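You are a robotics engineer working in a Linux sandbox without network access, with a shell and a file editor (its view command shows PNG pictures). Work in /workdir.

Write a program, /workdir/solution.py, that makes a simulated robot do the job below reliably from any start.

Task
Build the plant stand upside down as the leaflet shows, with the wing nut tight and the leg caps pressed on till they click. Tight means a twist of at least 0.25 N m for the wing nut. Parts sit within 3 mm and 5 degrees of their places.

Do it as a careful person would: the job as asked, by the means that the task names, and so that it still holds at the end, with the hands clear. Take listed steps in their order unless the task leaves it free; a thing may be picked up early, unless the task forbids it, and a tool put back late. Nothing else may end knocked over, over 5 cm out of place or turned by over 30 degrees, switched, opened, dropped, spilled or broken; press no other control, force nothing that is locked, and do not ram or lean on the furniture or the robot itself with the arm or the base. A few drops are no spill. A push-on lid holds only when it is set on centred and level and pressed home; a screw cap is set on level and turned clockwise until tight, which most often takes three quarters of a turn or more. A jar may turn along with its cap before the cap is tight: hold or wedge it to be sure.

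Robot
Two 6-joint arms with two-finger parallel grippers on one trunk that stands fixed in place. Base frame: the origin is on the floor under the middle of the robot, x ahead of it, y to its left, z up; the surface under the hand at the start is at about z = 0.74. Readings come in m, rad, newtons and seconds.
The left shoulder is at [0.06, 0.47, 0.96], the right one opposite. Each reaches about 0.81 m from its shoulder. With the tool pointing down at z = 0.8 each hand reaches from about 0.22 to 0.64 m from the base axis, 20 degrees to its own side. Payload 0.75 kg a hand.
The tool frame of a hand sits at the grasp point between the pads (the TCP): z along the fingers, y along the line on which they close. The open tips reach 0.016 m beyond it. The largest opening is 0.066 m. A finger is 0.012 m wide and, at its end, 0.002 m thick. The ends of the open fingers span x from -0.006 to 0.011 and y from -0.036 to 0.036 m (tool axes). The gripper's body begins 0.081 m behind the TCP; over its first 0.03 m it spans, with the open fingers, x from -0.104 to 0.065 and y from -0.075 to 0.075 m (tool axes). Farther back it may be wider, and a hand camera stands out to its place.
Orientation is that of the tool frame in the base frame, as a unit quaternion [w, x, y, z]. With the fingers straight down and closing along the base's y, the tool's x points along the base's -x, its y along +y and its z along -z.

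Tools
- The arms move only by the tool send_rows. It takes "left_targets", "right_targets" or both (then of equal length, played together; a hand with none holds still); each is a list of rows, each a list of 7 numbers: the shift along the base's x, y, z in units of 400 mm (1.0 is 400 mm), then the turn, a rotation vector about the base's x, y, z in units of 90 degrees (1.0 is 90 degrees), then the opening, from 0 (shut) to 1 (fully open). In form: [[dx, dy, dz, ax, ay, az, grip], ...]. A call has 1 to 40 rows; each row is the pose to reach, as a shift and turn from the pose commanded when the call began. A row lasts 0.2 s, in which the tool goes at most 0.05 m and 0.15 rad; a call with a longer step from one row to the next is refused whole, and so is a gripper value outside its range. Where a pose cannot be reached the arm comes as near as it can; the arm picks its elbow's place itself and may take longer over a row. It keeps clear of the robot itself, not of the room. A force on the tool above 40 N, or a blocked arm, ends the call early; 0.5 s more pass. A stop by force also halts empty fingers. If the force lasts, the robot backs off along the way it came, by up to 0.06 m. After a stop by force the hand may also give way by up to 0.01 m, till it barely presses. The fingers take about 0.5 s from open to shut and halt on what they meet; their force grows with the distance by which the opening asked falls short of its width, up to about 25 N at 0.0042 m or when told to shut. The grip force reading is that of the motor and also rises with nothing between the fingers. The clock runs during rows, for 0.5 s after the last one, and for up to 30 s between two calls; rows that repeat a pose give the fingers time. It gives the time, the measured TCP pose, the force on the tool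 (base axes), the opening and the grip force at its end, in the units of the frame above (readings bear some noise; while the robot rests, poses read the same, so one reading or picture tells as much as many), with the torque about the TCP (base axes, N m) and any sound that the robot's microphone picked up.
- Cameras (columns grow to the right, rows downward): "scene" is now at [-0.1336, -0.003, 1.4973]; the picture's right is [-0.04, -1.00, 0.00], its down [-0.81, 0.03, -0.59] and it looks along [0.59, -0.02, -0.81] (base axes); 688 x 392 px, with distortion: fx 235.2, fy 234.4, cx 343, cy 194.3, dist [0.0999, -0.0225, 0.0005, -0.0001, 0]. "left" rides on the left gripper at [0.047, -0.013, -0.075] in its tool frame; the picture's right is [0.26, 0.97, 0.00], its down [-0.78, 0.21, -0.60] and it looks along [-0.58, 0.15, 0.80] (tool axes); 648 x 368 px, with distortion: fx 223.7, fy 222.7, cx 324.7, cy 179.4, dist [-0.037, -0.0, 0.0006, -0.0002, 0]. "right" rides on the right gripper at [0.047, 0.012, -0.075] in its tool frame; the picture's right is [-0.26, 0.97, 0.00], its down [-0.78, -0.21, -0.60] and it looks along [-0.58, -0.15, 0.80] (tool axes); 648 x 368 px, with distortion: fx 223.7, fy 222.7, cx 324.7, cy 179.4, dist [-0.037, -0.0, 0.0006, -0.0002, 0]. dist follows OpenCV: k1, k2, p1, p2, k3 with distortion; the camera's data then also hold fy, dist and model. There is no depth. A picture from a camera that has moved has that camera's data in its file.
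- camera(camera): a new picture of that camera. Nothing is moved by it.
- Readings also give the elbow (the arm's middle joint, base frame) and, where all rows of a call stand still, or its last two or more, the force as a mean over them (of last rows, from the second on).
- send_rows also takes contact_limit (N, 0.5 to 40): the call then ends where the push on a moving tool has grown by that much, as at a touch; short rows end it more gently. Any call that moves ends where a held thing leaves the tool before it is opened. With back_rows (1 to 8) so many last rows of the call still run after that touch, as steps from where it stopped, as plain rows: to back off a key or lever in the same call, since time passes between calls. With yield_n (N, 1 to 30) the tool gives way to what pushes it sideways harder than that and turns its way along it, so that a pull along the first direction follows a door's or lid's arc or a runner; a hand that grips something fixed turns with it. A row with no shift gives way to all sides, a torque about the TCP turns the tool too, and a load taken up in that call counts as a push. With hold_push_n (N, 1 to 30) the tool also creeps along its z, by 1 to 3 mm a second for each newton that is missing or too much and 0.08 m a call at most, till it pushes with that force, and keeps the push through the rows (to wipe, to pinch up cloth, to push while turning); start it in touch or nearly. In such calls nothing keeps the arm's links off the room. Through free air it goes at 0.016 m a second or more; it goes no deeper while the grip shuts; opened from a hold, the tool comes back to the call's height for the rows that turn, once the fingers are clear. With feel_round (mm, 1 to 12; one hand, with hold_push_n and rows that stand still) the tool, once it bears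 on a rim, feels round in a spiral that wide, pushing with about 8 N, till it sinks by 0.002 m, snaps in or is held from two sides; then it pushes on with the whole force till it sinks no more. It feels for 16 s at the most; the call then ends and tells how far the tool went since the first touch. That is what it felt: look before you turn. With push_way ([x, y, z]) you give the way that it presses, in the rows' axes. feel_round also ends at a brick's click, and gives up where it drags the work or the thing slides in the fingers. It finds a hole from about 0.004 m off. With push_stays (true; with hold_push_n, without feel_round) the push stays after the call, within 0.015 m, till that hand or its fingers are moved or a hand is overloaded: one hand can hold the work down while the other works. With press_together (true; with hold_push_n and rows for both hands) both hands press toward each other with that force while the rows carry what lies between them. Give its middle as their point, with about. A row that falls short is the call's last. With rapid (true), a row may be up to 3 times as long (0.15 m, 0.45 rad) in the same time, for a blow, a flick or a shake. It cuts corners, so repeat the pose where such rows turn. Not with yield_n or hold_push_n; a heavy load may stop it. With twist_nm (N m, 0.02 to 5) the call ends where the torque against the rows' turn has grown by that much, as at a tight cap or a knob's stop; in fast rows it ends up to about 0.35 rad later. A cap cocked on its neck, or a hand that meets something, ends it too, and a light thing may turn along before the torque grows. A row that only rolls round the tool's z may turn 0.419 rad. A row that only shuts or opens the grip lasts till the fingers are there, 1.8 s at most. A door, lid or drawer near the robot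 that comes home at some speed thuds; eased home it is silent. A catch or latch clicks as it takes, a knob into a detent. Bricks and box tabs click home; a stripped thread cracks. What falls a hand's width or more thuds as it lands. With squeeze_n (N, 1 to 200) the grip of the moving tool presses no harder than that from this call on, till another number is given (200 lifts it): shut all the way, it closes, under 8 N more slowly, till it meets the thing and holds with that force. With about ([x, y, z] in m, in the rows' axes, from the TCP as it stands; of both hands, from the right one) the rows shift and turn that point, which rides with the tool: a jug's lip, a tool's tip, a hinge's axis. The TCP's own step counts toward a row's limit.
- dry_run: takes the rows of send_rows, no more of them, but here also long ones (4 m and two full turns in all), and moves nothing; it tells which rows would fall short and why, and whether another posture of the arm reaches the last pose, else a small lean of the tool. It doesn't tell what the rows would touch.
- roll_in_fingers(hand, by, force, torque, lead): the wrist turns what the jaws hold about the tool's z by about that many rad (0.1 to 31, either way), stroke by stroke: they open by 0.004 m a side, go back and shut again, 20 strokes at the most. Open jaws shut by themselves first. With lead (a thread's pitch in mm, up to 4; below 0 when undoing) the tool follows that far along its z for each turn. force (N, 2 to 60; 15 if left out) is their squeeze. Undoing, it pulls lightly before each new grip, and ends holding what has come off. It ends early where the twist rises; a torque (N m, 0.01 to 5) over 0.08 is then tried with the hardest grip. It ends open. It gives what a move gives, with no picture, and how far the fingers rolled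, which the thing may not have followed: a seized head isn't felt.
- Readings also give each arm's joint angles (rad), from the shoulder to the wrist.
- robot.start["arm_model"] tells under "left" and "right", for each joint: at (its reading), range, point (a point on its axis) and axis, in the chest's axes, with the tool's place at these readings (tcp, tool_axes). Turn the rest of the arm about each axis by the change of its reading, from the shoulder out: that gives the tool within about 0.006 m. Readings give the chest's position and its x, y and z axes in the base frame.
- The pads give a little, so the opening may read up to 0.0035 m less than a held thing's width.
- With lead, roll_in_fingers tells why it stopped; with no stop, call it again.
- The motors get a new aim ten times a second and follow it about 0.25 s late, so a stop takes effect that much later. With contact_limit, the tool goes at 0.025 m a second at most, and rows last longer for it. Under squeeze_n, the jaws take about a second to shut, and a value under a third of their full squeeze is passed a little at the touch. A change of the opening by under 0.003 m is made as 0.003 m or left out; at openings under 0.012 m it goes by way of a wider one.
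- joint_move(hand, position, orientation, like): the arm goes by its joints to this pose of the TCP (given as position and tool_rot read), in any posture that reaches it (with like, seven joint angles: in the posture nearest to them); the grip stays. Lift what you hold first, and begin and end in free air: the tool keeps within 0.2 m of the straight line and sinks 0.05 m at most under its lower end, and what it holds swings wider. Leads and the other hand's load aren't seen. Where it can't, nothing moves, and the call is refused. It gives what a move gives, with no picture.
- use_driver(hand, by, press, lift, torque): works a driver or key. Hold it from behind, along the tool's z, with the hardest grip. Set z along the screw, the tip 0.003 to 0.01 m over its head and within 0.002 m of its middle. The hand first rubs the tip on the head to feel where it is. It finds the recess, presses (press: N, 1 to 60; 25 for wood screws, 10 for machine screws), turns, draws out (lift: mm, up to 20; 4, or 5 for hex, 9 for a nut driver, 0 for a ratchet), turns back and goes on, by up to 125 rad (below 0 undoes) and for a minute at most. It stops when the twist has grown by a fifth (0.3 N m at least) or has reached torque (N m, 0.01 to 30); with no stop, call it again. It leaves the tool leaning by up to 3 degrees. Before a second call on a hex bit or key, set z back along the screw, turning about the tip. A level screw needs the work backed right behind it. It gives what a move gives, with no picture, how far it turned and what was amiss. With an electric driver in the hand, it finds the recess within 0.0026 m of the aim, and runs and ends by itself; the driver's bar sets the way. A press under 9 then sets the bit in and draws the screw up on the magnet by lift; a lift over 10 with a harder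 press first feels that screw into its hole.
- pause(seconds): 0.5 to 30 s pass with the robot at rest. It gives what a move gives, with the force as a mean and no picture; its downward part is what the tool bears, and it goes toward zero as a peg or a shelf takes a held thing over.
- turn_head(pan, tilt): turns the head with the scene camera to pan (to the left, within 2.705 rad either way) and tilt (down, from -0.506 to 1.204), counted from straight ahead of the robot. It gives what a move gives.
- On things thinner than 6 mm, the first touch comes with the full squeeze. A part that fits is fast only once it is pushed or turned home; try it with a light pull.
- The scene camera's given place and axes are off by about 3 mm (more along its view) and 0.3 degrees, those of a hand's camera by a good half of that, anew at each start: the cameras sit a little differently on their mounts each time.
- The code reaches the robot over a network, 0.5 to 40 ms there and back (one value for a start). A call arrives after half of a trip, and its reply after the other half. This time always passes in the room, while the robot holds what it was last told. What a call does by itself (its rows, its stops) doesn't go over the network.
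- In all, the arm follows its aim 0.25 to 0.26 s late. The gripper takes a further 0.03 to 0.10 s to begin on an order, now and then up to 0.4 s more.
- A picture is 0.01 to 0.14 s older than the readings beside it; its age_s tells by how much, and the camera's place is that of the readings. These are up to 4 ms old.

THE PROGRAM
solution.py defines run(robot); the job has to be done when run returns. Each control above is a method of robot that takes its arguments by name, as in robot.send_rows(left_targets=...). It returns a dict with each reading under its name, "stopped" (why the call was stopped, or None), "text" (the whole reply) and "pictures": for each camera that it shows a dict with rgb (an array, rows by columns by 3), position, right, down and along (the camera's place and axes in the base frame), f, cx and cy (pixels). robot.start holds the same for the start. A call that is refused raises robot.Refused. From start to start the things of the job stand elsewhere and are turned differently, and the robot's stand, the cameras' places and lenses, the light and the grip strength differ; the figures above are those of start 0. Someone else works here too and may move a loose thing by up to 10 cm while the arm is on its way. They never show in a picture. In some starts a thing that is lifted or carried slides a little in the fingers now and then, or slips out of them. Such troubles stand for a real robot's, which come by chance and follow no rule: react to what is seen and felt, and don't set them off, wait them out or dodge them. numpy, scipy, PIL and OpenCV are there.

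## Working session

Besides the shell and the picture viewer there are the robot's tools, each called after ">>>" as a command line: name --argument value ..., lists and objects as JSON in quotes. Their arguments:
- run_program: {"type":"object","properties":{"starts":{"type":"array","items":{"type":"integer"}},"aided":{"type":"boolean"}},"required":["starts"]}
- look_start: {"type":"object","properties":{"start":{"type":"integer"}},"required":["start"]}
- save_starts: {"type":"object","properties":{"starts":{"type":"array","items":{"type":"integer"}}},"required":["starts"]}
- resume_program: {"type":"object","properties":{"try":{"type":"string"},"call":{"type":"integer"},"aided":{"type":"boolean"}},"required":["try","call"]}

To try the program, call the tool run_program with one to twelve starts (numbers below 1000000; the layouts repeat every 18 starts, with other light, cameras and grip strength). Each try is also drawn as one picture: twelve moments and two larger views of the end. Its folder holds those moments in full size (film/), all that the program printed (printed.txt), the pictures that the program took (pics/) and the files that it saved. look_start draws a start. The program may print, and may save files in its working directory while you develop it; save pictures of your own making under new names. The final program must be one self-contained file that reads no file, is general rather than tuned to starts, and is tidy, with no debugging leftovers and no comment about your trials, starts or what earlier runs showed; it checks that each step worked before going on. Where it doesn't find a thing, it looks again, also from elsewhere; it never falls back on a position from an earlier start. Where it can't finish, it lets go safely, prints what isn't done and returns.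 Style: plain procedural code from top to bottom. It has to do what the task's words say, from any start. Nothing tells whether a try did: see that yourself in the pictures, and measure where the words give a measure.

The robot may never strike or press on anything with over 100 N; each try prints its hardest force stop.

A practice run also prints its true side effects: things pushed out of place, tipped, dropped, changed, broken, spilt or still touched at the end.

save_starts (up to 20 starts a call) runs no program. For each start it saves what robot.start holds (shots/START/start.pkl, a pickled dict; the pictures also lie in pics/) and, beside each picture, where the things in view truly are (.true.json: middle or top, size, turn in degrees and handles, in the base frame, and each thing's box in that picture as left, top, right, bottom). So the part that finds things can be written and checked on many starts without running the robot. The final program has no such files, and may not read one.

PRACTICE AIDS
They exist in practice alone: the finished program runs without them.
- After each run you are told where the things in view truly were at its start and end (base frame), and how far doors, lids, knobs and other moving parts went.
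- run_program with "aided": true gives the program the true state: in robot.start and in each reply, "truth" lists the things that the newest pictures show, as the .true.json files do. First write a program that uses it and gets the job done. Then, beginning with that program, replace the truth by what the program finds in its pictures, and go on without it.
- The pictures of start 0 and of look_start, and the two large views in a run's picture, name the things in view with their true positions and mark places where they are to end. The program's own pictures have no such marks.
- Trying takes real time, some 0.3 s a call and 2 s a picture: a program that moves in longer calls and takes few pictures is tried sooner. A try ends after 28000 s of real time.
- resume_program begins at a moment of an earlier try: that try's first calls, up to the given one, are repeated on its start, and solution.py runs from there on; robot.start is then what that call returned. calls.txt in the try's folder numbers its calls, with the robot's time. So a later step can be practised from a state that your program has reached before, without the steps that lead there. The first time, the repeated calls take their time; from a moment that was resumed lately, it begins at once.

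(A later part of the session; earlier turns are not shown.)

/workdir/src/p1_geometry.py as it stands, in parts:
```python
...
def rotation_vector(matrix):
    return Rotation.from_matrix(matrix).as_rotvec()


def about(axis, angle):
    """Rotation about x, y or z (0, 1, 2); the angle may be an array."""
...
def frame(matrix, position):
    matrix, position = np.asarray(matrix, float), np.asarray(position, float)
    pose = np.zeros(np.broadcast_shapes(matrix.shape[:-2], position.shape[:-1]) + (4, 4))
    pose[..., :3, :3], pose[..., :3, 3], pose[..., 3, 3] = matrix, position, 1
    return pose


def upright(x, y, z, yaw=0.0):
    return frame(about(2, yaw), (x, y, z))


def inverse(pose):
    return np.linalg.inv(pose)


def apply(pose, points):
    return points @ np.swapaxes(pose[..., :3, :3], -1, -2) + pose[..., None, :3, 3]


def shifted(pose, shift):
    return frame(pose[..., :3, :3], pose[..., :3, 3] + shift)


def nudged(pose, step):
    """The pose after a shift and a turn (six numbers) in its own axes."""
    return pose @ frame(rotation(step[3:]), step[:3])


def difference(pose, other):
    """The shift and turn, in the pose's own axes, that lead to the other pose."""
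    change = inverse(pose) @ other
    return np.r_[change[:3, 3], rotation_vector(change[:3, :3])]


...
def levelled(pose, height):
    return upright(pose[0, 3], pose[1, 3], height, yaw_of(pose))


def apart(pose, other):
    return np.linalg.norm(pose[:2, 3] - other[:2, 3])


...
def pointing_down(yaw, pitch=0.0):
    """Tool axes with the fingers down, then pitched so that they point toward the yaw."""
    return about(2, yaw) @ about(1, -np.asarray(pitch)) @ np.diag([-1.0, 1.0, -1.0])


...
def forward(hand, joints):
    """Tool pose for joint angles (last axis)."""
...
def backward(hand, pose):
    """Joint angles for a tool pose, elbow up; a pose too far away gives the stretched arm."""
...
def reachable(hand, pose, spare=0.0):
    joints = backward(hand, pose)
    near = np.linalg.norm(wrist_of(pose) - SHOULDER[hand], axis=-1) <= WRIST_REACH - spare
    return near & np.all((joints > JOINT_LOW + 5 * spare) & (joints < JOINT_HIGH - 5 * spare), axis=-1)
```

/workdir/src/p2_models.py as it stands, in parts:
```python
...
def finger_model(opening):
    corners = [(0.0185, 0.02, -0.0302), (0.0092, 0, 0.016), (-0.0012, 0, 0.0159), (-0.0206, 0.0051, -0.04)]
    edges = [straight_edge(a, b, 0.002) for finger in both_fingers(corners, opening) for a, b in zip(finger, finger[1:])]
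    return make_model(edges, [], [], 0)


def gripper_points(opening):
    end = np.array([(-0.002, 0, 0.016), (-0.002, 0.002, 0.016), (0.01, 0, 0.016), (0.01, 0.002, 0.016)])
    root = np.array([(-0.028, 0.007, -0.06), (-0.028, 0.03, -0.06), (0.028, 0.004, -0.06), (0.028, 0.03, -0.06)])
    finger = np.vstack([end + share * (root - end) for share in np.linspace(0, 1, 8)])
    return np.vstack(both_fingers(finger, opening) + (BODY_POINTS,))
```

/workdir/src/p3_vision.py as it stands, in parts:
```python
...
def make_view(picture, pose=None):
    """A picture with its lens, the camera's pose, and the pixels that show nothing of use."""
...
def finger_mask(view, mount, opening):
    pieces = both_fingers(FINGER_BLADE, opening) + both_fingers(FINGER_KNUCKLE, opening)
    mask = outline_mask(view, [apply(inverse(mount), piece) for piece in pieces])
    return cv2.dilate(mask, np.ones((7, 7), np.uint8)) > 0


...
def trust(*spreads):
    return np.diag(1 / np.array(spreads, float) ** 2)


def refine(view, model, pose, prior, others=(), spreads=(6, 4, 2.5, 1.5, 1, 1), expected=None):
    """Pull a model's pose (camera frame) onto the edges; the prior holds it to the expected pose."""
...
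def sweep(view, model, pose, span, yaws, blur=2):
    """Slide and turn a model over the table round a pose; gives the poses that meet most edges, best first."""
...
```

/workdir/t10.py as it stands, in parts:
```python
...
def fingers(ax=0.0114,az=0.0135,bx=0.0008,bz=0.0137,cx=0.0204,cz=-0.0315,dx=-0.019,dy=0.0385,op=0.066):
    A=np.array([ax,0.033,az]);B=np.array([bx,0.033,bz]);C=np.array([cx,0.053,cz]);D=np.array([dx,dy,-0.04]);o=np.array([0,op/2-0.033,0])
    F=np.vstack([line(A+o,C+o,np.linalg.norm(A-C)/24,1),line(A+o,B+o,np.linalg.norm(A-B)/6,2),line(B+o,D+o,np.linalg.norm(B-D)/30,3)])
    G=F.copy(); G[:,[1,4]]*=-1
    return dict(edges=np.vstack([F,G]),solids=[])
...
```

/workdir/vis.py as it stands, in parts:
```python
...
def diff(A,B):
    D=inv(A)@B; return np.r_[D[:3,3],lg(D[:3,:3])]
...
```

```bash
cd /workdir/src && cat > p4_motion.py <<'E'
# ---------------------------------------------------------------- moving an arm
# Friction leaves each joint short of its aim, so the aim is kept ahead by a lead that is
# learnt for either direction. "offsets" turn the joint readings into true angles.

FIRST_LEAD = np.array([[-3, -27, -1, -3, -19, -4], [3, 5, 13, 3, -11, 4]]) * 1e-3


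class Setback(Exception):
    """A step did not work and has to be taken up afresh."""


def make_arm(hand, start):
    axes = Rotation.from_quat(np.roll(start[hand + "_tool_rot"], -1)).as_matrix()
    return dict(hand=hand, aim=backward(hand, frame(axes, start[hand + "_position"])), lead=FIRST_LEAD.copy(),
                offsets=np.zeros(6), mount=CAMERA_MOUNT[hand], grip=1.0, load=None, hold=None)


def take_readings(job, reply):
    for hand in HANDS:
        job[hand].update(joints=np.delete(reply[hand + "_joint angles"], 2) * JOINT_SIGNS[hand],
                         opening=reply[hand + "_opening"], torque=np.array(reply[hand + "_wrist_torque"]),
                         force=np.array(reply.get(hand + "_mean force", reply[hand + "_ft_force"])))
    job["heard"] += str(reply.get("sound", ""))


def tool_pose(arm):
    return forward(arm["hand"], arm["joints"] + arm["offsets"])


def send_aims(job, arm, aims, pace=0.025, rest=2):
    """Run the arm through these joint aims, at most pace metres a row."""
    hand, track = arm["hand"], [arm["aim"]]
    for aim in aims:
        ends = forward(hand, np.array([track[-1], aim]))
        step = difference(*ends)
        count = int(1 + max(np.linalg.norm(step[:3]) / pace, np.linalg.norm(step[3:]) / 0.11, np.abs(aim - track[-1]).max() / 0.12))
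        track += list(np.linspace(track[-1], aim, count + 1)[1:])
    track = track[1:] + track[-1:] * rest
    while track:
        part, track = np.array(track[:24]), track[24:]
        origin, poses = forward(hand, arm["aim"]), forward(hand, part)
        rows = np.c_[(poses[:, :3, 3] - origin[:3, 3]) / 0.4, rotation_vector(poses[:, :3, :3] @ origin[:3, :3].T) / (np.pi / 2),
                     np.full(len(part), arm["grip"])]
        reply = job["robot"].send_rows(**{hand + "_targets": rows.tolist()})
        take_readings(job, reply)
        arm["aim"] = part[-1]
        for line in reply["text"].split("\n"):  #D
            if not line.startswith(("time", "left", "right", "chest", "head")): note("TEXT", line)  #D
        if reply["stopped"]:
            note("STOPPED", reply["stopped"])  #D
            arm["aim"] = arm["joints"].copy()
            raise Setback("the arm was stopped: " + str(reply["stopped"]))


def follow(job, arm, track, pace=0.025, free=True):
    """Move through these true joint angles; in free air, learn the leads from where the arm comes to rest."""
    start = previous = arm["joints"]
    lead, way, aims = arm["aim"] - start, np.zeros(6), []
    for joints in np.array(track) - arm["offsets"]:
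        step = joints - previous
        moving = np.abs(step) > 4e-4
        way[moving] = np.sign(step[moving])
        lead = np.where(moving, np.where(step > 0, arm["lead"][1], arm["lead"][0]), lead)
        aims.append(joints + lead)
        previous = joints
    send_aims(job, arm, aims, pace)
    if free:
        side = (way > 0).astype(int), np.arange(6)
        change = np.where(way != 0, arm["aim"] - arm["joints"] - arm["lead"][side], 0)
        if np.abs(previous - start)[:5].max() > 0.15:
            arm["lead"] += change
        else:
            arm["lead"][side] += change
        middle, half = arm["lead"].mean(0), np.diff(arm["lead"], axis=0)[0] / 2
        usual = np.diff(FIRST_LEAD, axis=0)[0] / 2
        arm["lead"] = middle + np.outer([-1, 1], np.clip(half, 0.3 * usual, 2 * usual))


def glide(job, arm, goal, pace=0.015, free=True):
    """Move the tool in a straight line."""
    start = tool_pose(arm)
    step = difference(start, goal)
    count = int(1 + max(np.linalg.norm(step[:3]) / 0.012, np.linalg.norm(step[3:]) / 0.08))
    poses = np.array([nudged(start, step * share) for share in np.linspace(0, 1, count + 1)[1:]])
    follow(job, arm, backward(arm["hand"], poses), pace, free)


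def steer(job, arm, goal, focus, height_spread=0.002, tilt_spread=0.012, free=True):
    """One small correction that brings the focus (tool frame) to its goal, sparing the joints that stick most."""
    hand, joints = arm["hand"], arm["joints"] + arm["offsets"]
    poses = forward(hand, joints + np.vstack([np.zeros(6), 1e-4 * np.eye(6)]))
    errors = np.c_[apply(goal, focus[None]) - apply(poses, focus[None])[:, 0],
                   rotation_vector(goal[:3, :3] @ np.swapaxes(poses[:, :3, :3], 1, 2))]
    errors /= (0.0002, 0.0002, height_spread, tilt_spread, tilt_spread, 0.003)
    slopes = (errors[0] - errors[1:]).T / 1e-4
    step = np.linalg.solve(slopes.T @ slopes + trust(0.01, 0.006, 0.01, 0.01, 0.02, 0.05), slopes.T @ errors[0])
    follow(job, arm, [joints + step], 0.01, free)


def settle(job, arm, goal, focus=TIP, within=0.001):
    """Close in on a pose by the joint readings."""
    for _ in range(5):
        pose = tool_pose(arm)
        error = (apply(goal, focus[None]) - apply(pose, focus[None]))[0]
        if np.linalg.norm(error * (1, 1, 0.6)) < within and np.linalg.norm(difference(pose, goal)[3:]) < 0.02:
            break
        steer(job, arm, goal, focus, 0.0005, 0.005)


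def set_opening(job, arm, opening):
    arm["grip"] = min(1.0, opening / FULL_OPENING)
    send_aims(job, arm, [], rest=4)


# ---------------------------------------------------------------- keeping clear

def obstacles(job, without=()):
    things = [thing for thing in job["things"] if thing["pose"] is not None and all(thing is not other for other in without)]
    return [(MODELS[thing["kind"]]["boxes"], thing["pose"]) for thing in things] + job["fixtures"]


def clearance(blocks, points):
    """For each set of points (sets, points, 3), the distance to the nearest box, up to 5 cm."""
    gap = np.full(len(points), 0.05)
    low, high = points.min(1) - 0.05, points.max(1) + 0.05
    for boxes, pose in blocks:
        boxes = np.array(boxes)
        first, last = boxes[:, ::2].min(0), boxes[:, 1::2].max(0)
        middle, half = apply(pose, (first + last)[None] / 2)[0], np.abs(pose[:3, :3]) @ (last - first) / 2
        sets = np.flatnonzero(np.all((high > middle - half) & (low < middle + half), axis=1))
        local = apply(inverse(pose), points[sets])
        near = np.all((local > first - 0.05) & (local < last + 0.05), axis=-1)
        outside = np.maximum(boxes[:, ::2] - local[near][:, None], local[near][:, None] - boxes[:, 1::2])
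        distance = np.linalg.norm(np.maximum(outside, 0), axis=-1) + np.minimum(outside.max(-1), 0)
        np.minimum.at(gap, sets[np.nonzero(near)[0]], distance.min(1))
    return gap


def room(blocks, poses, points):
    """Clearance of points that ride with the tool, from the table too."""
    placed = apply(poses, points)
    return np.minimum(clearance(blocks, placed), placed[..., 2].min(1) - TABLE)


def hand_points(arm):
    points = gripper_points(max(arm["opening"], arm["grip"] * FULL_OPENING))
    return np.vstack([points, apply(arm["hold"], MODELS[arm["load"]["kind"]]["points"])]) if arm["load"] else points


def route(hand, start, goal, height, side, timing):
    """Joint angles along a way that rises, goes across by a point to one side, and sinks."""
    first, last = forward(hand, start), forward(hand, goal)
    level = max(first[2, 3], last[2, 3]) + height
    share = np.linspace(0, 1, 25)
    across = np.interp(share, (0.12, 0.88), (0, 1))
    turned = np.interp(share, timing, (0, 1))
    axes = forward(hand, start + turned[:, None] * (goal - start))[:, :3, :3]
    places = first[:3, 3] + across[:, None] * (last[:3, 3] - first[:3, 3]) + np.interp(across, (0, 0.4, 0.6, 1), (0, 1, 1, 0))[:, None] * side
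    if height < 0:
        places[:, 2] = np.interp(share, (0.2, 0.45, 0.55, 0.8), (first[2, 3], *[min(first[2, 3], last[2, 3])] * 2, last[2, 3]))
    else:
        places[:, 2] = np.interp(share, (0, 0.12, 0.88, 1), (first[2, 3], level, level, last[2, 3]))
    wrists = places - HAND_LENGTH * axes[..., 2] - SHOULDER[hand]
    widest = np.sqrt(np.maximum(0.6 ** 2 - wrists[:, 2] ** 2, 0.01))
    radius = np.linalg.norm(wrists[:, :2], axis=1)
    wrists[:, :2] *= (np.clip(radius, 0.2, widest) / radius)[:, None]
    track = backward(hand, frame(axes, SHOULDER[hand] + wrists + HAND_LENGTH * axes[..., 2]))
    track[0], track[-1] = start, goal
    return track


def find_way(job, arm, goal):
    """The cheapest way with room to spare; a load is carried low."""
    hand, blocks, points = arm["hand"], obstacles(job, [arm["load"]]), hand_points(arm)
    start, end = arm["joints"] + arm["offsets"], backward(hand, goal)
    sides = [np.zeros(3)] + [reach * about(2, angle)[:, 0] for reach in (0.06, 0.13) for angle in np.arange(8) * np.pi / 4]
    options = [(max(height, -0.01) * (3 if arm["load"] else 0.3) + np.linalg.norm(side) + 0.01 * k, height, side, timing)
               for height in (-1, 0, 0.015, 0.035, 0.07, 0.11, 0.15, 0.2) for side in sides
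               for k, timing in enumerate([(0.12, 0.88), (0.42, 0.58), (0.12, 0.4), (0.6, 0.88)])]
    ends = room(blocks, forward(hand, np.array([start, end])), points)
    best = (-np.inf, None)
    for _, height, side, timing in sorted(options, key=lambda option: option[0]):
        track = route(hand, start, end, height, side, timing)
        if np.abs(np.diff(track, axis=0)).max() > 1.6 or np.any((track < JOINT_LOW - 0.06) | (track > JOINT_HIGH + 0.06)):
            continue
        for parts in (1, 4):
            steps = np.linspace(0, len(track) - 1, parts * (len(track) - 1) + 1)
            poses = forward(hand, np.array([np.interp(steps, np.arange(len(track)), joint) for joint in track.T]).T)
            gone = np.linalg.norm(poses[:, None, :3] - poses[[0, -1], :3], axis=2) @ (0.05, 0.05, 0.05, 1)
            wanted = np.minimum((ends - 0.003 + 0.15 * gone).min(1), 0.012 if arm["load"] else 0.025)
            spare = (room(blocks, poses, points) - wanted).min()
            if spare < min(best[0], 0):
                break
        else:
            best = (spare, track)
            if spare >= 0:
                break
    if best[0] < -0.007:
        raise Setback("there is no free way for the %s arm" % hand)
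    note("way", hand, round(best[0], 4), height, side.round(2), timing)  #D
    return best[1]


def travel(job, arm, goal):
    track = find_way(job, arm, goal)
    kept = [track[0]]
    for joints in track[1:-1]:
        if np.abs(joints - kept[-1]).max() > 0.04:
            kept.append(joints)
    follow(job, arm, kept[1:] + [track[-1]], 0.025 if arm["load"] else 0.04)


def park(job, arm):
    """Fold the arm beside its shoulder, out of the scene camera's view."""
    outward = np.sign(SHOULDER[arm["hand"]][1]) * 0.55
    goal = frame(pointing_down(outward), SHOULDER[arm["hand"]] + about(2, outward) @ (0.25, 0, 0.06))
    if np.linalg.norm(tool_pose(arm)[:3, 3] - goal[:3, 3]) > 0.04:
        travel(job, arm, goal)


E
cat > p5_look.py <<'E'
# ---------------------------------------------------------------- looking with a hand camera

def hand_view(job, arm):
    picture = job["robot"].camera(camera=arm["hand"])["pictures"][arm["hand"]]
    view = make_view(picture, tool_pose(arm) @ arm["mount"])
    view["blind"] = finger_mask(view, arm["mount"], arm["opening"])
    record(job, arm, picture)  #D
    return view


def calibrate_mount(arm, picture):
    """Find where the camera sits on the gripper from the outlines of the fingers."""
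    fit = refine(make_view(picture), finger_model(arm["opening"]), inverse(CAMERA_MOUNT[arm["hand"]]),
                 trust(0.0015, 0.0015, 0.002, 0.003, 0.003, 0.003), spreads=(8, 6, 4, 2.5, 1.5, 1))
    if fit["share"] > 0.7:
        arm["mount"] = inverse(fit["pose"])
    return fit["share"] > 0.7


def neighbours(job, view, thing):
    """The other things, in the camera frame, as far as they can hide this one."""
    back, others = inverse(view["pose"]), []
    for other in job["things"]:
        holder = [job[hand] for hand in HANDS if job[hand]["load"] is other]
        pose = tool_pose(holder[0]) @ holder[0]["hold"] if holder else other["pose"]
        if other is not thing and pose is not None and other["kind"] != "top":
            others.append((MODELS[other["kind"]], back @ pose))
    return others


def fit_standing(job, view, thing, pose, spreads=(6, 4, 2.5, 1.5, 1, 1), slack=1.0):
    """Fit a thing that stands level at the height of this pose; the result is in the base frame."""
    back = inverse(view["pose"])
    prior = trust(0.02, 0.02, 0.003 * slack, 0.012 * slack, 0.012 * slack, 0.2)
    fit = refine(view, MODELS[thing["kind"]], back @ pose, prior, neighbours(job, view, thing), spreads)
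    return dict(fit, pose=view["pose"] @ fit["pose"])


def convincing(fit):
    return fit["share"] > 0.62 and fit["count"] >= 25


def search_near(job, view, thing, span, turn, slack=1.0):
    """The best fit within this distance and turn of where the thing was last seen."""
    model = MODELS[thing["kind"]]
    turn = min(turn, model["period"] / 2)
    yaws = np.linspace(-turn, turn, 1 + 2 * int(np.ceil(turn / (0.04 if thing["kind"] == "top" else 0.1))))
    fits = [fit_standing(job, view, thing, pose, slack=slack) for pose in sweep(view, model, thing["pose"], span, yaws)[:4]]
    return max(fits, key=lambda fit: fit["share"] * fit["count"])


def viewpoints(job, arm, target, distance, pitches=(0, 0.25, 0.5, 0.75)):
    """Tool poses within reach from which the camera sees the target above the fingers."""
    hand = arm["hand"]
    yaw, heading, lean = np.meshgrid(np.arange(16) * np.pi / 8, (-0.6, 0, 0.6), pitches)
    outward = np.arctan2(*(target - SHOULDER[hand])[1::-1]) + heading.ravel()
    axes = pointing_down(outward, lean.ravel()) @ about(2, yaw.ravel())
    poses = frame(axes, target - axes @ (arm["mount"][:3, 3] + distance * np.array([-0.26, 0, 0.966])))
    poses = poses[reachable(hand, poses, 0.01)]
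    return poses[room(obstacles(job), poses, gripper_points(FULL_OPENING)) > 0.03] if len(poses) else poses


def solve_offsets(arm, sightings, top_pose, top_spread):
    """The joint offsets and the top's place that best explain the sightings, and the worst misfit."""
    def misfits(values):
        top = nudged(top_pose, np.r_[values[6:8], 0, 0, 0, values[8]])
        errors = []
        for joints, seen in sightings:
            read, true = forward(arm["hand"], joints + values[:6]), top @ inverse(seen) @ inverse(arm["mount"])
            errors += [(true[:3, 3] - read[:3, 3]) / 0.0015, difference(read, true)[3:] / 0.005]
        return np.concatenate(errors + [values / (0.01, 0.02, 0.02, 0.02, 0.03, 0.07, top_spread, top_spread, 3 * top_spread)])

    values = np.zeros(9)
    for _ in range(4):
        errors = misfits(values)
        slopes = np.array([misfits(values + step) - errors for step in 1e-5 * np.eye(9)]).T / 1e-5
        values = values - np.linalg.lstsq(slopes, errors, rcond=None)[0]
    return values[:6], nudged(top_pose, np.r_[values[6:8], 0, 0, 0, values[8]]), np.abs(misfits(values)).max()


def calibrate_arm(job, arm):
    """Look at the top from several postures and work out by how much the joints read wrong."""
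    hand, top = arm["hand"], job["top"]
    poses = np.concatenate([viewpoints(job, arm, top["pose"][:3, 3], distance) for distance in (0.25, 0.32)])
    joints = backward(hand, poses)
    scaled = joints * (2, 2, 1, 1, 1, 0.5)
    chosen = [np.abs(joints[:, [3, 5]]).sum(1).argmin()]
    while len(chosen) < 5:
        chosen.append(np.linalg.norm(scaled[:, None] - scaled[chosen], axis=2).min(1).argmax())
    sightings, first_pose = [], top["pose"]
    for k in chosen[:1] + sorted(chosen[1:], key=lambda k: joints[k, 5]):
        travel(job, arm, poses[k])
        view = hand_view(job, arm)
        fit = search_near(job, view, top, 0.04, 0.14, slack=6)
        note("calib", joints[k].round(2), fit["count"], round(fit["share"], 2))  #D
        if convincing(fit):
            sightings.append((arm["joints"], inverse(view["pose"]) @ fit["pose"]))
            arm["offsets"], top["pose"], misfit = solve_offsets(arm, sightings, first_pose, 0.004)
            note("  offsets", (arm["offsets"] * 1000).round(), (difference(first_pose, top["pose"]) * 1000).round(1), round(misfit, 1))  #D


E
cat > dbg.py <<'E'
import pickle, time
LOG = []
def note(*a):
    print(*a)
def record(job, arm, picture):
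    LOG.append(dict(n=len(LOG), hand=arm and arm["hand"], arm=arm and {k: (v.copy() if hasattr(v, "copy") else v) for k, v in arm.items()},
                    things=[dict(t) for t in job["things"]], picture={k: v for k, v in picture.items() if k != "rgb"}))
def save_log():
    pickle.dump(LOG, open("log.pkl", "wb"))
def truth_pose(t):
    R = about(2, np.radians(t['yaw'])); c = np.array(t['centre'], float); c[2] = t['foot_top_z'][0]
    if 'top' in t['name']: c[2] += 0.02
    if 'gold' in t['name']: c += R @ [-0.04, -0.04, 0]
    return frame(R, c)
KINDS = {'oak top': 'top', 'short gold leg': 'leg', 'clamp disc': 'disc', 'wing nut': 'nut', 'leg cap': 'cap'}
def truth_things(truth):
    out = []
    for t in truth:
        if t['name'] in KINDS:
            P = truth_pose(t)
            if not any(o['kind'] == KINDS[t['name']] and apart(o['pose'], P) < 0.003 for o in out):
                out.append(dict(kind=KINDS[t['name']], pose=P, fitted=False))
    return out
np.set_printoptions(precision=4, suppress=True, linewidth=200)
E
cat > x1.py <<'E'
def mm(x): return (np.array(x)*1000).round(1)
def begin(robot):
    job = dict(robot=robot, heard="", fixtures=[], things=truth_things(robot.start['truth']))
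    job['top'] = [t for t in job['things'] if t['kind']=='top'][0]
    for hand in HANDS: job[hand] = make_arm(hand, robot.start)
    take_readings(job, robot.start)
    for hand in HANDS: note('mount', calibrate_mount(job[hand], robot.start['pictures'][hand]))
    return job
def relook(job, arm, thing, span=0.12):
    view = hand_view(job, arm)
    base = levelled(thing['pose'], thing['pose'][2,3])
    fit = fit_standing(job, view, thing, base)
    if not convincing(fit):
        note('  searching', fit['count'], round(fit['share'],2))
        fit = search_near(job, view, thing, span, 3.2)
    note('  look', thing['kind'], fit['count'], round(fit['share'],2), mm(difference(base, fit['pose'])))
    thing['pose'] = levelled(fit['pose'], base[2,3])
    return fit['pose']
def fit_held(job, arm, view, loose=1):
    P = inverse(arm['mount']) @ arm['hold']
    fit = refine(view, MODELS[arm['load']['kind']], P, trust(0.004,0.004,0.004,0.05,0.05,0.05))
    new = arm['mount'] @ fit['pose']
    note('  held', fit['count'], round(fit['share'],2), mm(difference(arm['hold'], new)))
    arm['hold'] = new
def grab(job, arm, thing, grasp, opening, up=0.04):
    set_opening(job, arm, 0.066)
    travel(job, arm, shifted(thing['pose'] @ grasp, UP*up))
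    for _ in range(3):
        old = thing['pose']; seen = relook(job, arm, thing)
        if apart(old, seen) < 0.002: break
        if apart(old, seen) > 0.02: travel(job, arm, shifted(thing['pose'] @ grasp, UP*up))
        else: glide(job, arm, shifted(thing['pose'] @ grasp, UP*up))
    seen = levelled(seen, seen[2,3])
    set_opening(job, arm, opening)
    glide(job, arm, seen @ grasp); settle(job, arm, seen @ grasp)
    note('  at grasp', mm(difference(seen @ grasp, tool_pose(arm))))
    set_opening(job, arm, 0)
    note('  shut', arm['opening'], mm(difference(seen @ grasp, tool_pose(arm))))
    arm['load'] = thing; arm['hold'] = inverse(tool_pose(arm)) @ seen
    fit_held(job, arm, hand_view(job, arm))
    glide(job, arm, shifted(tool_pose(arm), UP*0.025))
    fit_held(job, arm, hand_view(job, arm))
def servo(job, arm, target, seat, heights, focus):
    for height in heights:
        for k in range(5):
            view = hand_view(job, arm)
            fit_held(job, arm, view)
            fit = fit_standing(job, view, target, target['pose'], (4,2.5,1.5,1,1))
            if not convincing(fit):
                note('  searching', fit['count'], round(fit['share'],2)); fit = search_near(job, view, target, 0.12, 0.6)
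            target['pose'] = levelled(fit['pose'], target['pose'][2,3])
            goal = shifted(fit['pose'] @ seat, UP*height)
            f = frame(np.eye(3), focus)
            err = difference(goal @ f, tool_pose(arm) @ arm['hold'] @ f)
            note(' servo', height, fit['count'], round(fit['share'],2), 'err', mm(err), 'lead', mm(arm['aim']-arm['joints']))
            if np.hypot(*err[:2]) < 0.0005 and abs(err[5]) < 0.006 and abs(err[2]) < 0.003: break
            if np.abs(err[:3]).max() > 0.008: glide(job, arm, goal @ inverse(arm['hold']))
            else: steer(job, arm, goal @ inverse(arm['hold']), apply(arm['hold'], focus[None])[0], 0.001, 0.008)
    return fit['pose']
def push_down(job, arm, target, seat, focus, steps, step=0.003, look=3):
    start = tool_pose(arm); q = backward(arm['hand'], start)
    lead = arm['aim']-arm['joints']
    for k in range(1, steps+1):
        q2 = backward(arm['hand'], shifted(start, -UP*step*k))
        d = q2-q; lead = np.where(np.abs(d)>4e-4, np.where(d>0, arm['lead'][1], arm['lead'][0]), lead); q = q2
        send_aims(job, arm, [q2-arm['offsets']+lead])
        note(' push', k, 'moved', mm(tool_pose(arm)[:3,3]-start[:3,3]), 'F', arm['force'].round(1), 'op', arm['opening'])
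        if k % look == 0:
            view = hand_view(job, arm); fit_held(job, arm, view)
            fit = fit_standing(job, view, target, target['pose'], (4,2.5,1.5,1,1)); f = frame(np.eye(3), focus)
            note('   rel', fit['count'], round(fit['share'],2), mm(difference(fit['pose'] @ seat @ f, tool_pose(arm) @ arm['hold'] @ f)))
def let_go(job, arm, pose, opening, up=0.05):
    glide(job, arm, tool_pose(arm), free=False)
    arm['aim'] = arm['aim']
    send_aims(job, arm, [arm['joints']+arm['lead'].mean(0)])
    set_opening(job, arm, opening)
    arm['load']['pose'] = pose; arm['load'] = None
    glide(job, arm, shifted(tool_pose(arm), UP*up))
def leg_seat(k): return frame(about(2, k*np.pi/2), (0,0,0)) @ upright(-POST_AT, -POST_AT, 0)
def do_leg(job, arm, leg, k):
    top = job['top']; hand = arm['hand']; best = None
    for pitch in (0, 0.15, 0.3, 0.45):
      for sg in (1,-1):
        for yaw in range(4):
            R = pointing_down(yaw*np.pi/2, pitch*sg); g = frame(R, np.array([0,0,0.098]) - R @ TIP)
            P = np.array([leg['pose'] @ g, shifted(leg['pose'] @ g, UP*0.04), shifted(top['pose'] @ leg_seat(k) @ g, UP*0.035)])
            cost = pitch + (0 if yaw in (1,2) else 0.4)
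            if reachable(hand, P).all() and (best is None or cost < best[0]): best = (cost, g, yaw, pitch*sg)
    note('LEG', hand, k, best[2:])
    grab(job, arm, leg, best[1], 0.04)
    travel(job, arm, shifted(top['pose'] @ leg_seat(k), UP*0.03) @ inverse(arm['hold']))
    focus = np.array([0.038,0.038,0])
    servo(job, arm, top, leg_seat(k), (0.022, 0.015), focus)
    push_down(job, arm, top, leg_seat(k), focus, 7)
    let_go(job, arm, top['pose'] @ leg_seat(k), 0.04)
    relook(job, arm, leg); leg['fitted'] = True
def run(robot):
    job = begin(robot)
    try:
        for hand in HANDS: park(job, job[hand])
        for hand in HANDS:
            arm = job[hand]; calibrate_arm(job, arm)
            sg = 1 if hand=='left' else -1
            legs = sorted([t for t in job['things'] if t['kind']=='leg' and sg*(t['pose'][1,3]-job['top']['pose'][1,3])>0 and not t['fitted']], key=lambda t:-t['pose'][0,3])
            ks = sorted(sorted(range(4), key=lambda k:-sg*(job['top']['pose']@leg_seat(k))[1,3])[:2], key=lambda k:-(job['top']['pose']@leg_seat(k))[0,3])
            for leg,k in zip(legs,ks): do_leg(job, arm, leg, k)
            park(job, arm)
    finally:
        save_log()
E
cat > ../build.py <<'E'
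import sys,glob
main=sys.argv[1] if len(sys.argv)>1 else None
parts=sorted(glob.glob('/workdir/src/p*.py'))
txt=''.join(open(p).read() for p in parts)
if main=='final':
    txt=''.join(l for l in txt.splitlines(True) if not l.rstrip().endswith('#D'))
else:
    txt+=open('/workdir/src/dbg.py').read()
    open('/workdir/lib.py','w').write(txt)
    for m in sys.argv[1:]: txt+=open(f'/workdir/src/{m}.py').read()
open('/workdir/solution.py','w').write(txt)
compile(txt,'solution.py','exec')
E
cd .. && python build.py x1
```

```text
(no output)
```

>>> run_program --starts '[6]' --aided true

```text
start 6: the program crashed; ended at 257 s after 156 calls; force stops 0; side effects: stand leg2 is still touched; picture: runs/009_start6/film.png
truly, at the start (base frame, m): oak top middle [0.39, 0.008, 0.764], turned -90.0 degrees; short gold leg middle [0.28, 0.255, 0.8], turned -73.0 degrees; short gold leg middle [0.468, -0.33, 0.8], turned -94.0 degrees; short gold leg middle [0.31, -0.211, 0.8], turned 86.0 degrees; short gold leg middle [0.451, 0.251, 0.8], turned -6.0 degrees; clamp disc middle [0.246, 0.493, 0.748], turned 127.0 degrees; leg cap middle [0.267, -0.369, 0.75], turned 103.0 degrees; leg cap middle [0.218, 0.023, 0.75], turned -28.0 degrees; leg cap middle [0.457, -0.192, 0.75], turned 78.0 degrees; leg cap middle [0.403, -0.431, 0.75], turned -77.0 degrees; wing nut middle [0.395, 0.372, 0.753], turned 44.0 degrees; leaflet middle [0.691, -0.081, 0.873], turned -92.0 degrees
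truly, at the end (base frame, m): oak top middle [0.389, 0.007, 0.764], turned -89.0 degrees; short gold leg middle [0.327, 0.062, 0.828], turned -88.0 degrees; short gold leg middle [0.451, -0.06, 0.829], turned 90.0 degrees; short gold leg middle [0.31, -0.211, 0.8], turned 86.0 degrees; short gold leg middle [0.445, 0.066, 0.82], turned -179.0 degrees; clamp disc middle [0.246, 0.493, 0.748], turned 127.0 degrees; leg cap middle [0.267, -0.369, 0.75], turned 103.0 degrees; leg cap middle [0.218, 0.023, 0.75], turned -28.0 degrees; leg cap middle [0.457, -0.192, 0.75], turned 78.0 degrees; leg cap middle [0.403, -0.431, 0.75], turned -77.0 degrees; wing nut middle [0.395, 0.372, 0.753], turned 44.0 degrees; leaflet middle [0.691, -0.081, 0.873], turned -92.0 degrees
.89 2.76] 171 0.88
  offsets [-1.  2. -1. -6.  9. 32.] [ 1.8 -1.5  0.   0.   0.   1. ] 1.1
LEG right 2 (1, 0)
way right 0.0058 0 [0. 0. 0.] (0.12, 0.88)
  look leg 217 0.85 [  2.4  -2.8  -0.9  -1.  -25.4   0.1]
  look leg 236 0.93 [  1.    0.1  -0.7  -1.1 -12.8   3.2]
  at grasp [ 0.2  0.3  0.2 -1.8  2.2  3.9]
  shut 0.0157 [ 0.7  1.2  0.2 -2.5  2.7  0.5]
  held 153 0.93 [-1.3  0.2  1.7 -7.1 -3.3 -0.1]
  held 132 0.8 [-0.7  0.7 -1.1  2.2 -6.5 -5.3]
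way right 0.003 0 [0. 0. 0.] (0.12, 0.88)
  held 147 0.86 [ -1.2  -1.6  -0.5 -13.1   6.1  -1.3]
 servo 0.022 74 0.74 err [-13.7   1.8  -9.6  14.8  57.2 -19.8] lead [  7.3 -72.  108.1   9.9 -96.   -5.1]
  held 134 0.79 [-3.8  2.1 -0.2 22.4 35.6  5.1]
 servo 0.022 80 0.75 err [-14.5   1.3 -13.6  41.   55.5  -6.5] lead [   9.9 -153.7  116.8   24.  -103.4   -5.2]
  held 154 0.9 [-5.7  4.4  1.2 38.  83.1  1.2]
 servo 0.022 75 0.7 err [-14.2   2.3 -14.2  45.6 106.3  -8.1] lead [  19.8 -155.2   88.5   29.   -84.9    1.6]
TEXT stops so far: 1
TEXT stopped in row 5 (right hand): the arm was blocked; the commanded pose is now the measured one
STOPPED stopped in row 5 (right hand): the arm was blocked; the commanded pose is now the measured one
Traceback (most recent call last):
  File "solution.py", line 952, in run
    for leg,k in zip(legs,ks): do_leg(job, arm, leg, k)
                               ~~~~~~^^^^^^^^^^^^^^^^^^
  File "solution.py", line 939, in do_leg
    servo(job, arm, top, leg_seat(k), (0.022, 0.015), focus)
    ~~~~~^^^^^^^^^^^^^^^^^^^^^^^^^^^^^^^^^^^^^^^^^^^^^^^^^^^
  File "solution.py", line 903, in servo
    if np.abs(err[:3]).max() > 0.008: glide(job, arm, goal @ inverse(arm['hold']))
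                                      ~~~~~^^^^^^^^^^^^^^^^^^^^^^^^^^^^^^^^^^^^^^^
  File "solution.py", line 586, in glide
    follow(job, arm, backward(arm["hand"], poses), pace, free)
    ~~~~~~^^^^^^^^^^^^^^^^^^^^^^^^^^^^^^^^^^^^^^^^^^^^^^^^^^^^
  File "solution.py", line 567, in follow
    send_aims(job, arm, aims, pace)
    ~~~~~~~~~^^^^^^^^^^^^^^^^^^^^^^
  File "solution.py", line 553, in send_aims
    raise Setback("the arm was stopped: " + str(reply["stopped"]))
<run_path>.Setback: the arm was stopped: stopped in row 5 (right hand): the arm was blocked; the commanded pose is now the measured one
```

```bash
cd /workdir && head -130 runs/009_start6/printed.txt | cut -c1-170
```

```text
mount True
mount True
way left 0.025 -1 [0. 0. 0.] (0.12, 0.88)
way right 0.025 -1 [0. 0. 0.] (0.12, 0.88)
way left 0.025 -1 [0. 0. 0.] (0.12, 0.88)
calib [-0.93  0.76  0.84  0.    1.53  0.02] 204 0.94
  offsets [ -5.  -1.   1.   3. -17. -57.] [ 0.8  2.6  0.   0.   0.  -2.1] 0.8
way left 0.025 -1 [0. 0. 0.] (0.12, 0.88)
calib [-0.48  0.26  1.8  -0.88  0.88 -2.74] 226 0.95
  offsets [ -5.   0.  -2.   4. -14. -58.] [ 0.8  2.6  0.   0.   0.  -0.9] 0.8
way left 0.025 -1 [0. 0. 0.] (0.12, 0.88)
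calib [-1.51  0.25  1.98  0.99  0.84 -2.61] 262 0.87
  offsets [ -3.   1.  -3.   2. -11. -52.] [ 0.2  2.5  0.   0.   0.  -5. ] 1.3
way left 0.025 -1 [0. 0. 0.] (0.12, 0.88)
calib [-1.3   0.36  1.85  1.01  0.71  1.08] 185 0.89
  offsets [ -3.   2.  -4.   2. -10. -52.] [ 0.6  2.8  0.   0.   0.  -5. ] 1.3
way left 0.025 -1 [0. 0. 0.] (0.12, 0.88)
calib [-0.94 -0.04  2.17 -0.02  0.26  2.77] 250 0.89
  offsets [ -3.   2.  -3.   2. -10. -51.] [ 0.3  2.9  0.   0.   0.  -6.4] 1.5
LEG left 3 (1, 0)
way left 0.0058 0 [0. 0. 0.] (0.12, 0.88)
  look leg 204 0.91 [ 2.9 -0.9  1.6  1.1  9.5 -8.2]
  look leg 204 0.9 [-0.1  0.5  1.   1.3  1.5 -0.8]
  at grasp [ 0.2 -0.2 -0.9  6.   1.2  0.7]
  shut 0.0157 [ 0.8 -0.3 -2.2  3.   2.5 -0.8]
  held 147 0.89 [-0.1 -0.6  1.9 11.7 28.3  6.4]
  held 144 0.87 [ 0.  -0.2  0.2  0.1  0.   0.7]
way left 0.0041 0 [0. 0. 0.] (0.12, 0.88)
  held 147 0.88 [ 0.3 -0.  -0.8 -4.1 -7.8 -2.3]
 servo 0.022 121 0.79 err [  7.4   3.3  -2.    9.2 -51.9 -15.2] lead [ -7.1 -30.2  28.3  15.8 -38.9   1.5]
  held 147 0.88 [-0.2 -0.1  0.8  3.5  8.1  1. ]
 servo 0.022 126 0.79 err [  3.8  10.5   4.4  34.1 -31.2  -0.5] lead [ -7.3 -83.2  42.8  15.9 -43.3  -6. ]
  held 140 0.86 [ 0.1  2.5 -1.3 16.6 -7.8  0.5]
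 servo 0.022 128 0.82 err [  6.    4.7  -5.6  24.4 -29.3   0.7] lead [ -8.9 -86.3  30.6  20.6 -36.2  -9.5]
  held 141 0.87 [-0.  -0.   0.1  1.2 -0.1 -0. ]
 servo 0.022 140 0.89 err [  2.3  -1.3  -5.5  12.8 -23.6  -4.3] lead [ -6.  -93.2  25.3  20.5 -31.3  -6.2]
  held 140 0.86 [-0.  -0.   0.1 -0.2  1.3  0.1]
 servo 0.022 138 0.88 err [  0.9  -0.8  -2.2   5.8 -14.1   4.3] lead [-10.1 -99.5  30.8  17.1 -38.   -6.2]
  held 135 0.84 [ 0.   0.  -0.2 -0.9 -1.4 -0.3]
 servo 0.015 126 0.81 err [  0.8   0.6   9.8   5.4 -10.1   1.9] lead [-10.2 -99.5  46.4  20.4 -51.7  -3.9]
  held 141 0.89 [-0.8  1.3  0.7 17.2  7.6  1.6]
 servo 0.015 140 0.88 err [ 0.1 -0.6 -4.1 12.   2.6  8.3] lead [ -11.4 -100.7   31.5   19.9  -32.1   -2.6]
  held 145 0.89 [-0.3  0.1 -0.8 -3.2 -4.4 -0.2]
 servo 0.015 135 0.85 err [ 0.7 -0.7 -5.   4.6 -1.4  0.8] lead [ -12.1 -102.4   26.    17.7  -28.5   -1.4]
  held 145 0.88 [  0.4  -1.   -0.5 -12.4  -6.6  -2.3]
 servo 0.015 131 0.82 err [ 1.2 -1.5 -0.8 -7.2 -8.9 -4.9] lead [ -11.4 -105.4   35.3   19.5  -40.2   -6.5]
  held 143 0.88 [-0.1 -0.2  1.2  4.5 14.2  1.3]
 servo 0.015 131 0.82 err [ 1.3 -0.8  0.6 -1.6  5.6 -3.1] lead [ -10.9 -102.4   33.9   19.4  -41.1  -10.9]
 push 1 moved [-0.3  0.2 -3.3] F [ 5.5 -3.5 -4.2] op 0.0158
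 push 2 moved [-0.7  1.5 -6.6] F [ 7.  -5.2 -1.6] op 0.0158
 push 3 moved [-0.5  1.4 -6.8] F [ 8.2 -6.6  6. ] op 0.0158
  held 140 0.87 [-0.8  0.1  0.   2.7  5.2 -1. ]
   rel 142 0.88 [ 0.1 -0.6  3.8  7.9  8.   6. ]
 push 4 moved [-0.6  1.5 -6.7] F [ 7.3 -5.5  7.8] op 0.0158
 push 5 moved [-0.2  1.2 -6.4] F [ 6.7 -5.1  8.6] op 0.0158
 push 6 moved [-0.4  1.3 -6.2] F [ 6.  -4.3  9.9] op 0.0158
  held 141 0.86 [ 0.7 -0.6 -0.4 -8.6 -9.8 -1.6]
   rel 145 0.91 [ 0.3 -0.5  3.2  5.   2.6  4.9]
 push 7 moved [-0.3  1.2 -6.1] F [ 5.4 -2.8 11.2] op 0.0158
  look leg 174 0.89 [ 2.3 -2.9  1.4  0.2 -0.3  8.9]
LEG left 0 (1, 0)
way left 0.0058 0 [0. 0. 0.] (0.12, 0.88)
  look leg 225 0.85 [  0.7   2.1   0.8   3.6  -4.1 -12.3]
  look leg 213 0.93 [-0.  -0.3  0.1 -0.5 -1.7  2.3]
  at grasp [-0.3  0.7  0.9 -0.9 -1.3 -0.2]
  shut 0.0157 [-0.3  0.1  0.7 -0.2 -0.1  5.4]
  held 160 0.93 [ 0.   0.2  0.  -1.  -4.2 -5.1]
  held 162 0.93 [-0.  -0.2  0.2 -3.8 -0.5  1.9]
way left 0.0058 0 [0. 0. 0.] (0.12, 0.88)
  held 155 0.89 [ -2.7  -3.7   0.6 -37.8  28.5  -8.3]
 servo 0.022 113 0.8 err [-14.4  -0.6  -6.9 -58.5  47.3 -37.2] lead [ -7.   17.7 -22.5 -13.1 -12.3  -1.3]
  held 80 0.52 [-11.8  -3.4   4.3  -1.5 111.6   6.7]
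 servo 0.022 100 0.7 err [-14.4   0.5   5.4   1.5 112.2  12.8] lead [-17.8 -16.9 -14.  -12.6 -19.4  -8.4]
  held 70 0.43 [ -4.6   8.1  -8.3   3.7  55.2 -12. ]
 servo 0.022 103 0.66 err [-7.5 17.1 -5.2 27.5 66.6 -6.9] lead [-16.6  -2.  -13.6 -35.9 -29.1 -10.1]
  held 103 0.5 [-7.6 -4.6  7.7 -0.7 65.8 -1. ]
 servo 0.022 121 0.89 err [-11.   -1.6  -0.1   1.3  67.4  34.7] lead [-22.1 -15.2 -11.6 -41.4 -24.4  15.2]
  held 70 0.36 [  0.6  -8.8   5.5 -31.8   7.9  67.2]
 servo 0.022 122 0.92 err [  8.6 -15.5   6.9 -49.9 -10.7  55.9] lead [  0.5 -20.2  -2.9  -8.6 -13.7   7.4]
  held 77 0.49 [  9.7   1.5  -0.7   9.5 -85.7 -19.4]
 servo 0.015 127 0.96 err [ 15.6  -7.4   1.8  -8.9 -84.5 -29.9] lead [ 5.3 12.  -4.3  2.6 -7.7 -6. ]
  held 169 0.91 [  16.1    2.1   -9.3  -28.6 -169.1  -44.3]
 servo 0.015 89 0.77 err [  23.2    0.3   -3.9  -19.1 -181.3  -42.4] lead [ -2.7  11.2 -21.2  -4.    3.8   5.7]
  held 167 0.89 [  2.   -1.6  -0.1 -11.4 -17.9  -7.9]
 servo 0.015 123 0.9 err [  8.   -7.2   1.1 -11.9 -23.2 -29.4] lead [  5.4   9.8 -19.2  -0.    9.6 -17.1]
  held 182 0.94 [  2.3  -0.7  -0.1 -10.9 -23.4 -11.2]
 servo 0.015 126 0.89 err [  8.2  -6.9   1.7 -22.9 -42.8 -25.3] lead [ 15.    9.6 -16.4  13.   10.4 -27.1]
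  held 183 0.91 [  4.1  -4.3   0.1 -40.  -38.5  -7.3]
 servo 0.015 132 0.9 err [  8.4  -5.7   2.3 -41.2 -60.2 -11.7] lead [  6.2  16.8 -18.8  13.6  16.4 -30.5]
 push 1 moved [ 0.8 -0.  -4. ] F [-0.1 -5.8 -1.8] op 0.017
 push 2 moved [ 0.9  1.  -6.2] F [ 0.3 -5.6 -0.6] op 0.0172
 push 3 moved [ 1.5  0.9 -6.7] F [-0.2 -2.7  3.5] op 0.0172
  held 195 0.92 [  8.   -6.1  -0.  -55.4 -73.1  -6.4]
   rel 126 0.88 [ 10.5  -3.6  10.8 -36.6 -81.   -0.3]
 push 4 moved [ 2.5  1.5 -8. ] F [-0.8 -0.6  5.4] op 0.0173
 push 5 moved [ 4.   2.8 -9.3] F [-1.8  1.5  9.9] op 0.0174
 push 6 moved [ 4.1  2.6 -9.3] F [-3.3  2.6 15.7] op 0.0175
  held 194 0.92 [  2.3  -3.6   0.4 -35.5 -22.7   2.6]
   rel 122 0.91 [  11.1   -3.6    8.5  -68.  -112.2   10.2]
 push 7 moved [  4.    2.9 -10.6] F [-3.5  2.6 18. ] op 0.0175
  searching 84 0.42
  look leg 135 0.48 [  10.2   -1.4   -2.    -8.3   15.  1580.3]
way left 0.0119 -1 [0. 0. 0.] (0.12, 0.88)
way right 0.025 -1 [0. 0. 0.] (0.12, 0.88)
calib [ 0.95  0.83  0.72  0.    1.59 -0.02] 134 0.86
  offsets [-0.  1. -2. -8.  5. 33.] [ 1.6 -1.   0.   0.   0.   0.8] 0.5
way right 0.025 -1 [0. 0. 0.] (0.12, 0.88)
calib [ 0.95 -0.01  2.13  0.04  0.27 -2.8 ] 179 0.84
  offsets [-1. -0.  0. -8.  8. 29.] [ 2.5 -1.3  0.   0.   0.   4.2] 0.8
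way right 0.025 -1 [0. 0. 0.] (0.12, 0.88)
calib [ 1.3   0.38  1.81 -0.99  0.72 -1.12] 115 0.86
  offsets [-2. -1.  3. -6.  6. 30.] [ 2.2 -1.3  0.   0.   0.   3.8] 0.8
way right 0.025 -1 [0. 0. 0.] (0.12, 0.88)
calib [ 1.51  0.28  1.93 -0.97  0.85  2.57] 179 0.82
  offsets [-2. -1.  3. -5.  7. 29.] [ 2.3 -1.4  0.   0.   0.   4.1] 1.0
way right 0.025 -1 [0. 0. 0.] (0.12, 0.88)
calib [0.5  0.29 1.75 0.87 0.89 2.76] 171 0.88
  offsets [-1.  2. -1. -6.  9. 32.] [ 1.8 -1.5  0.   0.   0.   1. ] 1.1
LEG right 2 (1, 0)
way right 0.0058 0 [0. 0. 0.] (0.12, 0.88)
  look leg 217 0.85 [  2.4  -2.8  -0.9  -1.  -25.4   0.1]
  look leg 236 0.93 [  1.    0.1  -0.7  -1.1 -12.8   3.2]
  at grasp [ 0.2  0.3  0.2 -1.8  2.2  3.9]
  shut 0.0157 [ 0.7  1.2  0.2 -2.5  2.7  0.5]
  held 153 0.93 [-1.3  0.2  1.7 -7.1 -3.3 -0.1]
  held 132 0.8 [-0.7  0.7 -1.1  2.2 -6.5 -5.3]
way right 0.003 0 [0. 0. 0.] (0.12, 0.88)
  held 147 0.86 [ -1.2  -1.6  -0.5 -13.1   6.1  -1.3]
 servo 0.022 74 0.74 err [-13.7   1.8  -9.6  14.8  57.2 -19.8] lead [  7.3 -72.  108.1   9.9 -96.   -5.1]
  held 134 0.79 [-3.8  2.1 -0.2 22.4 35.6  5.1]
```

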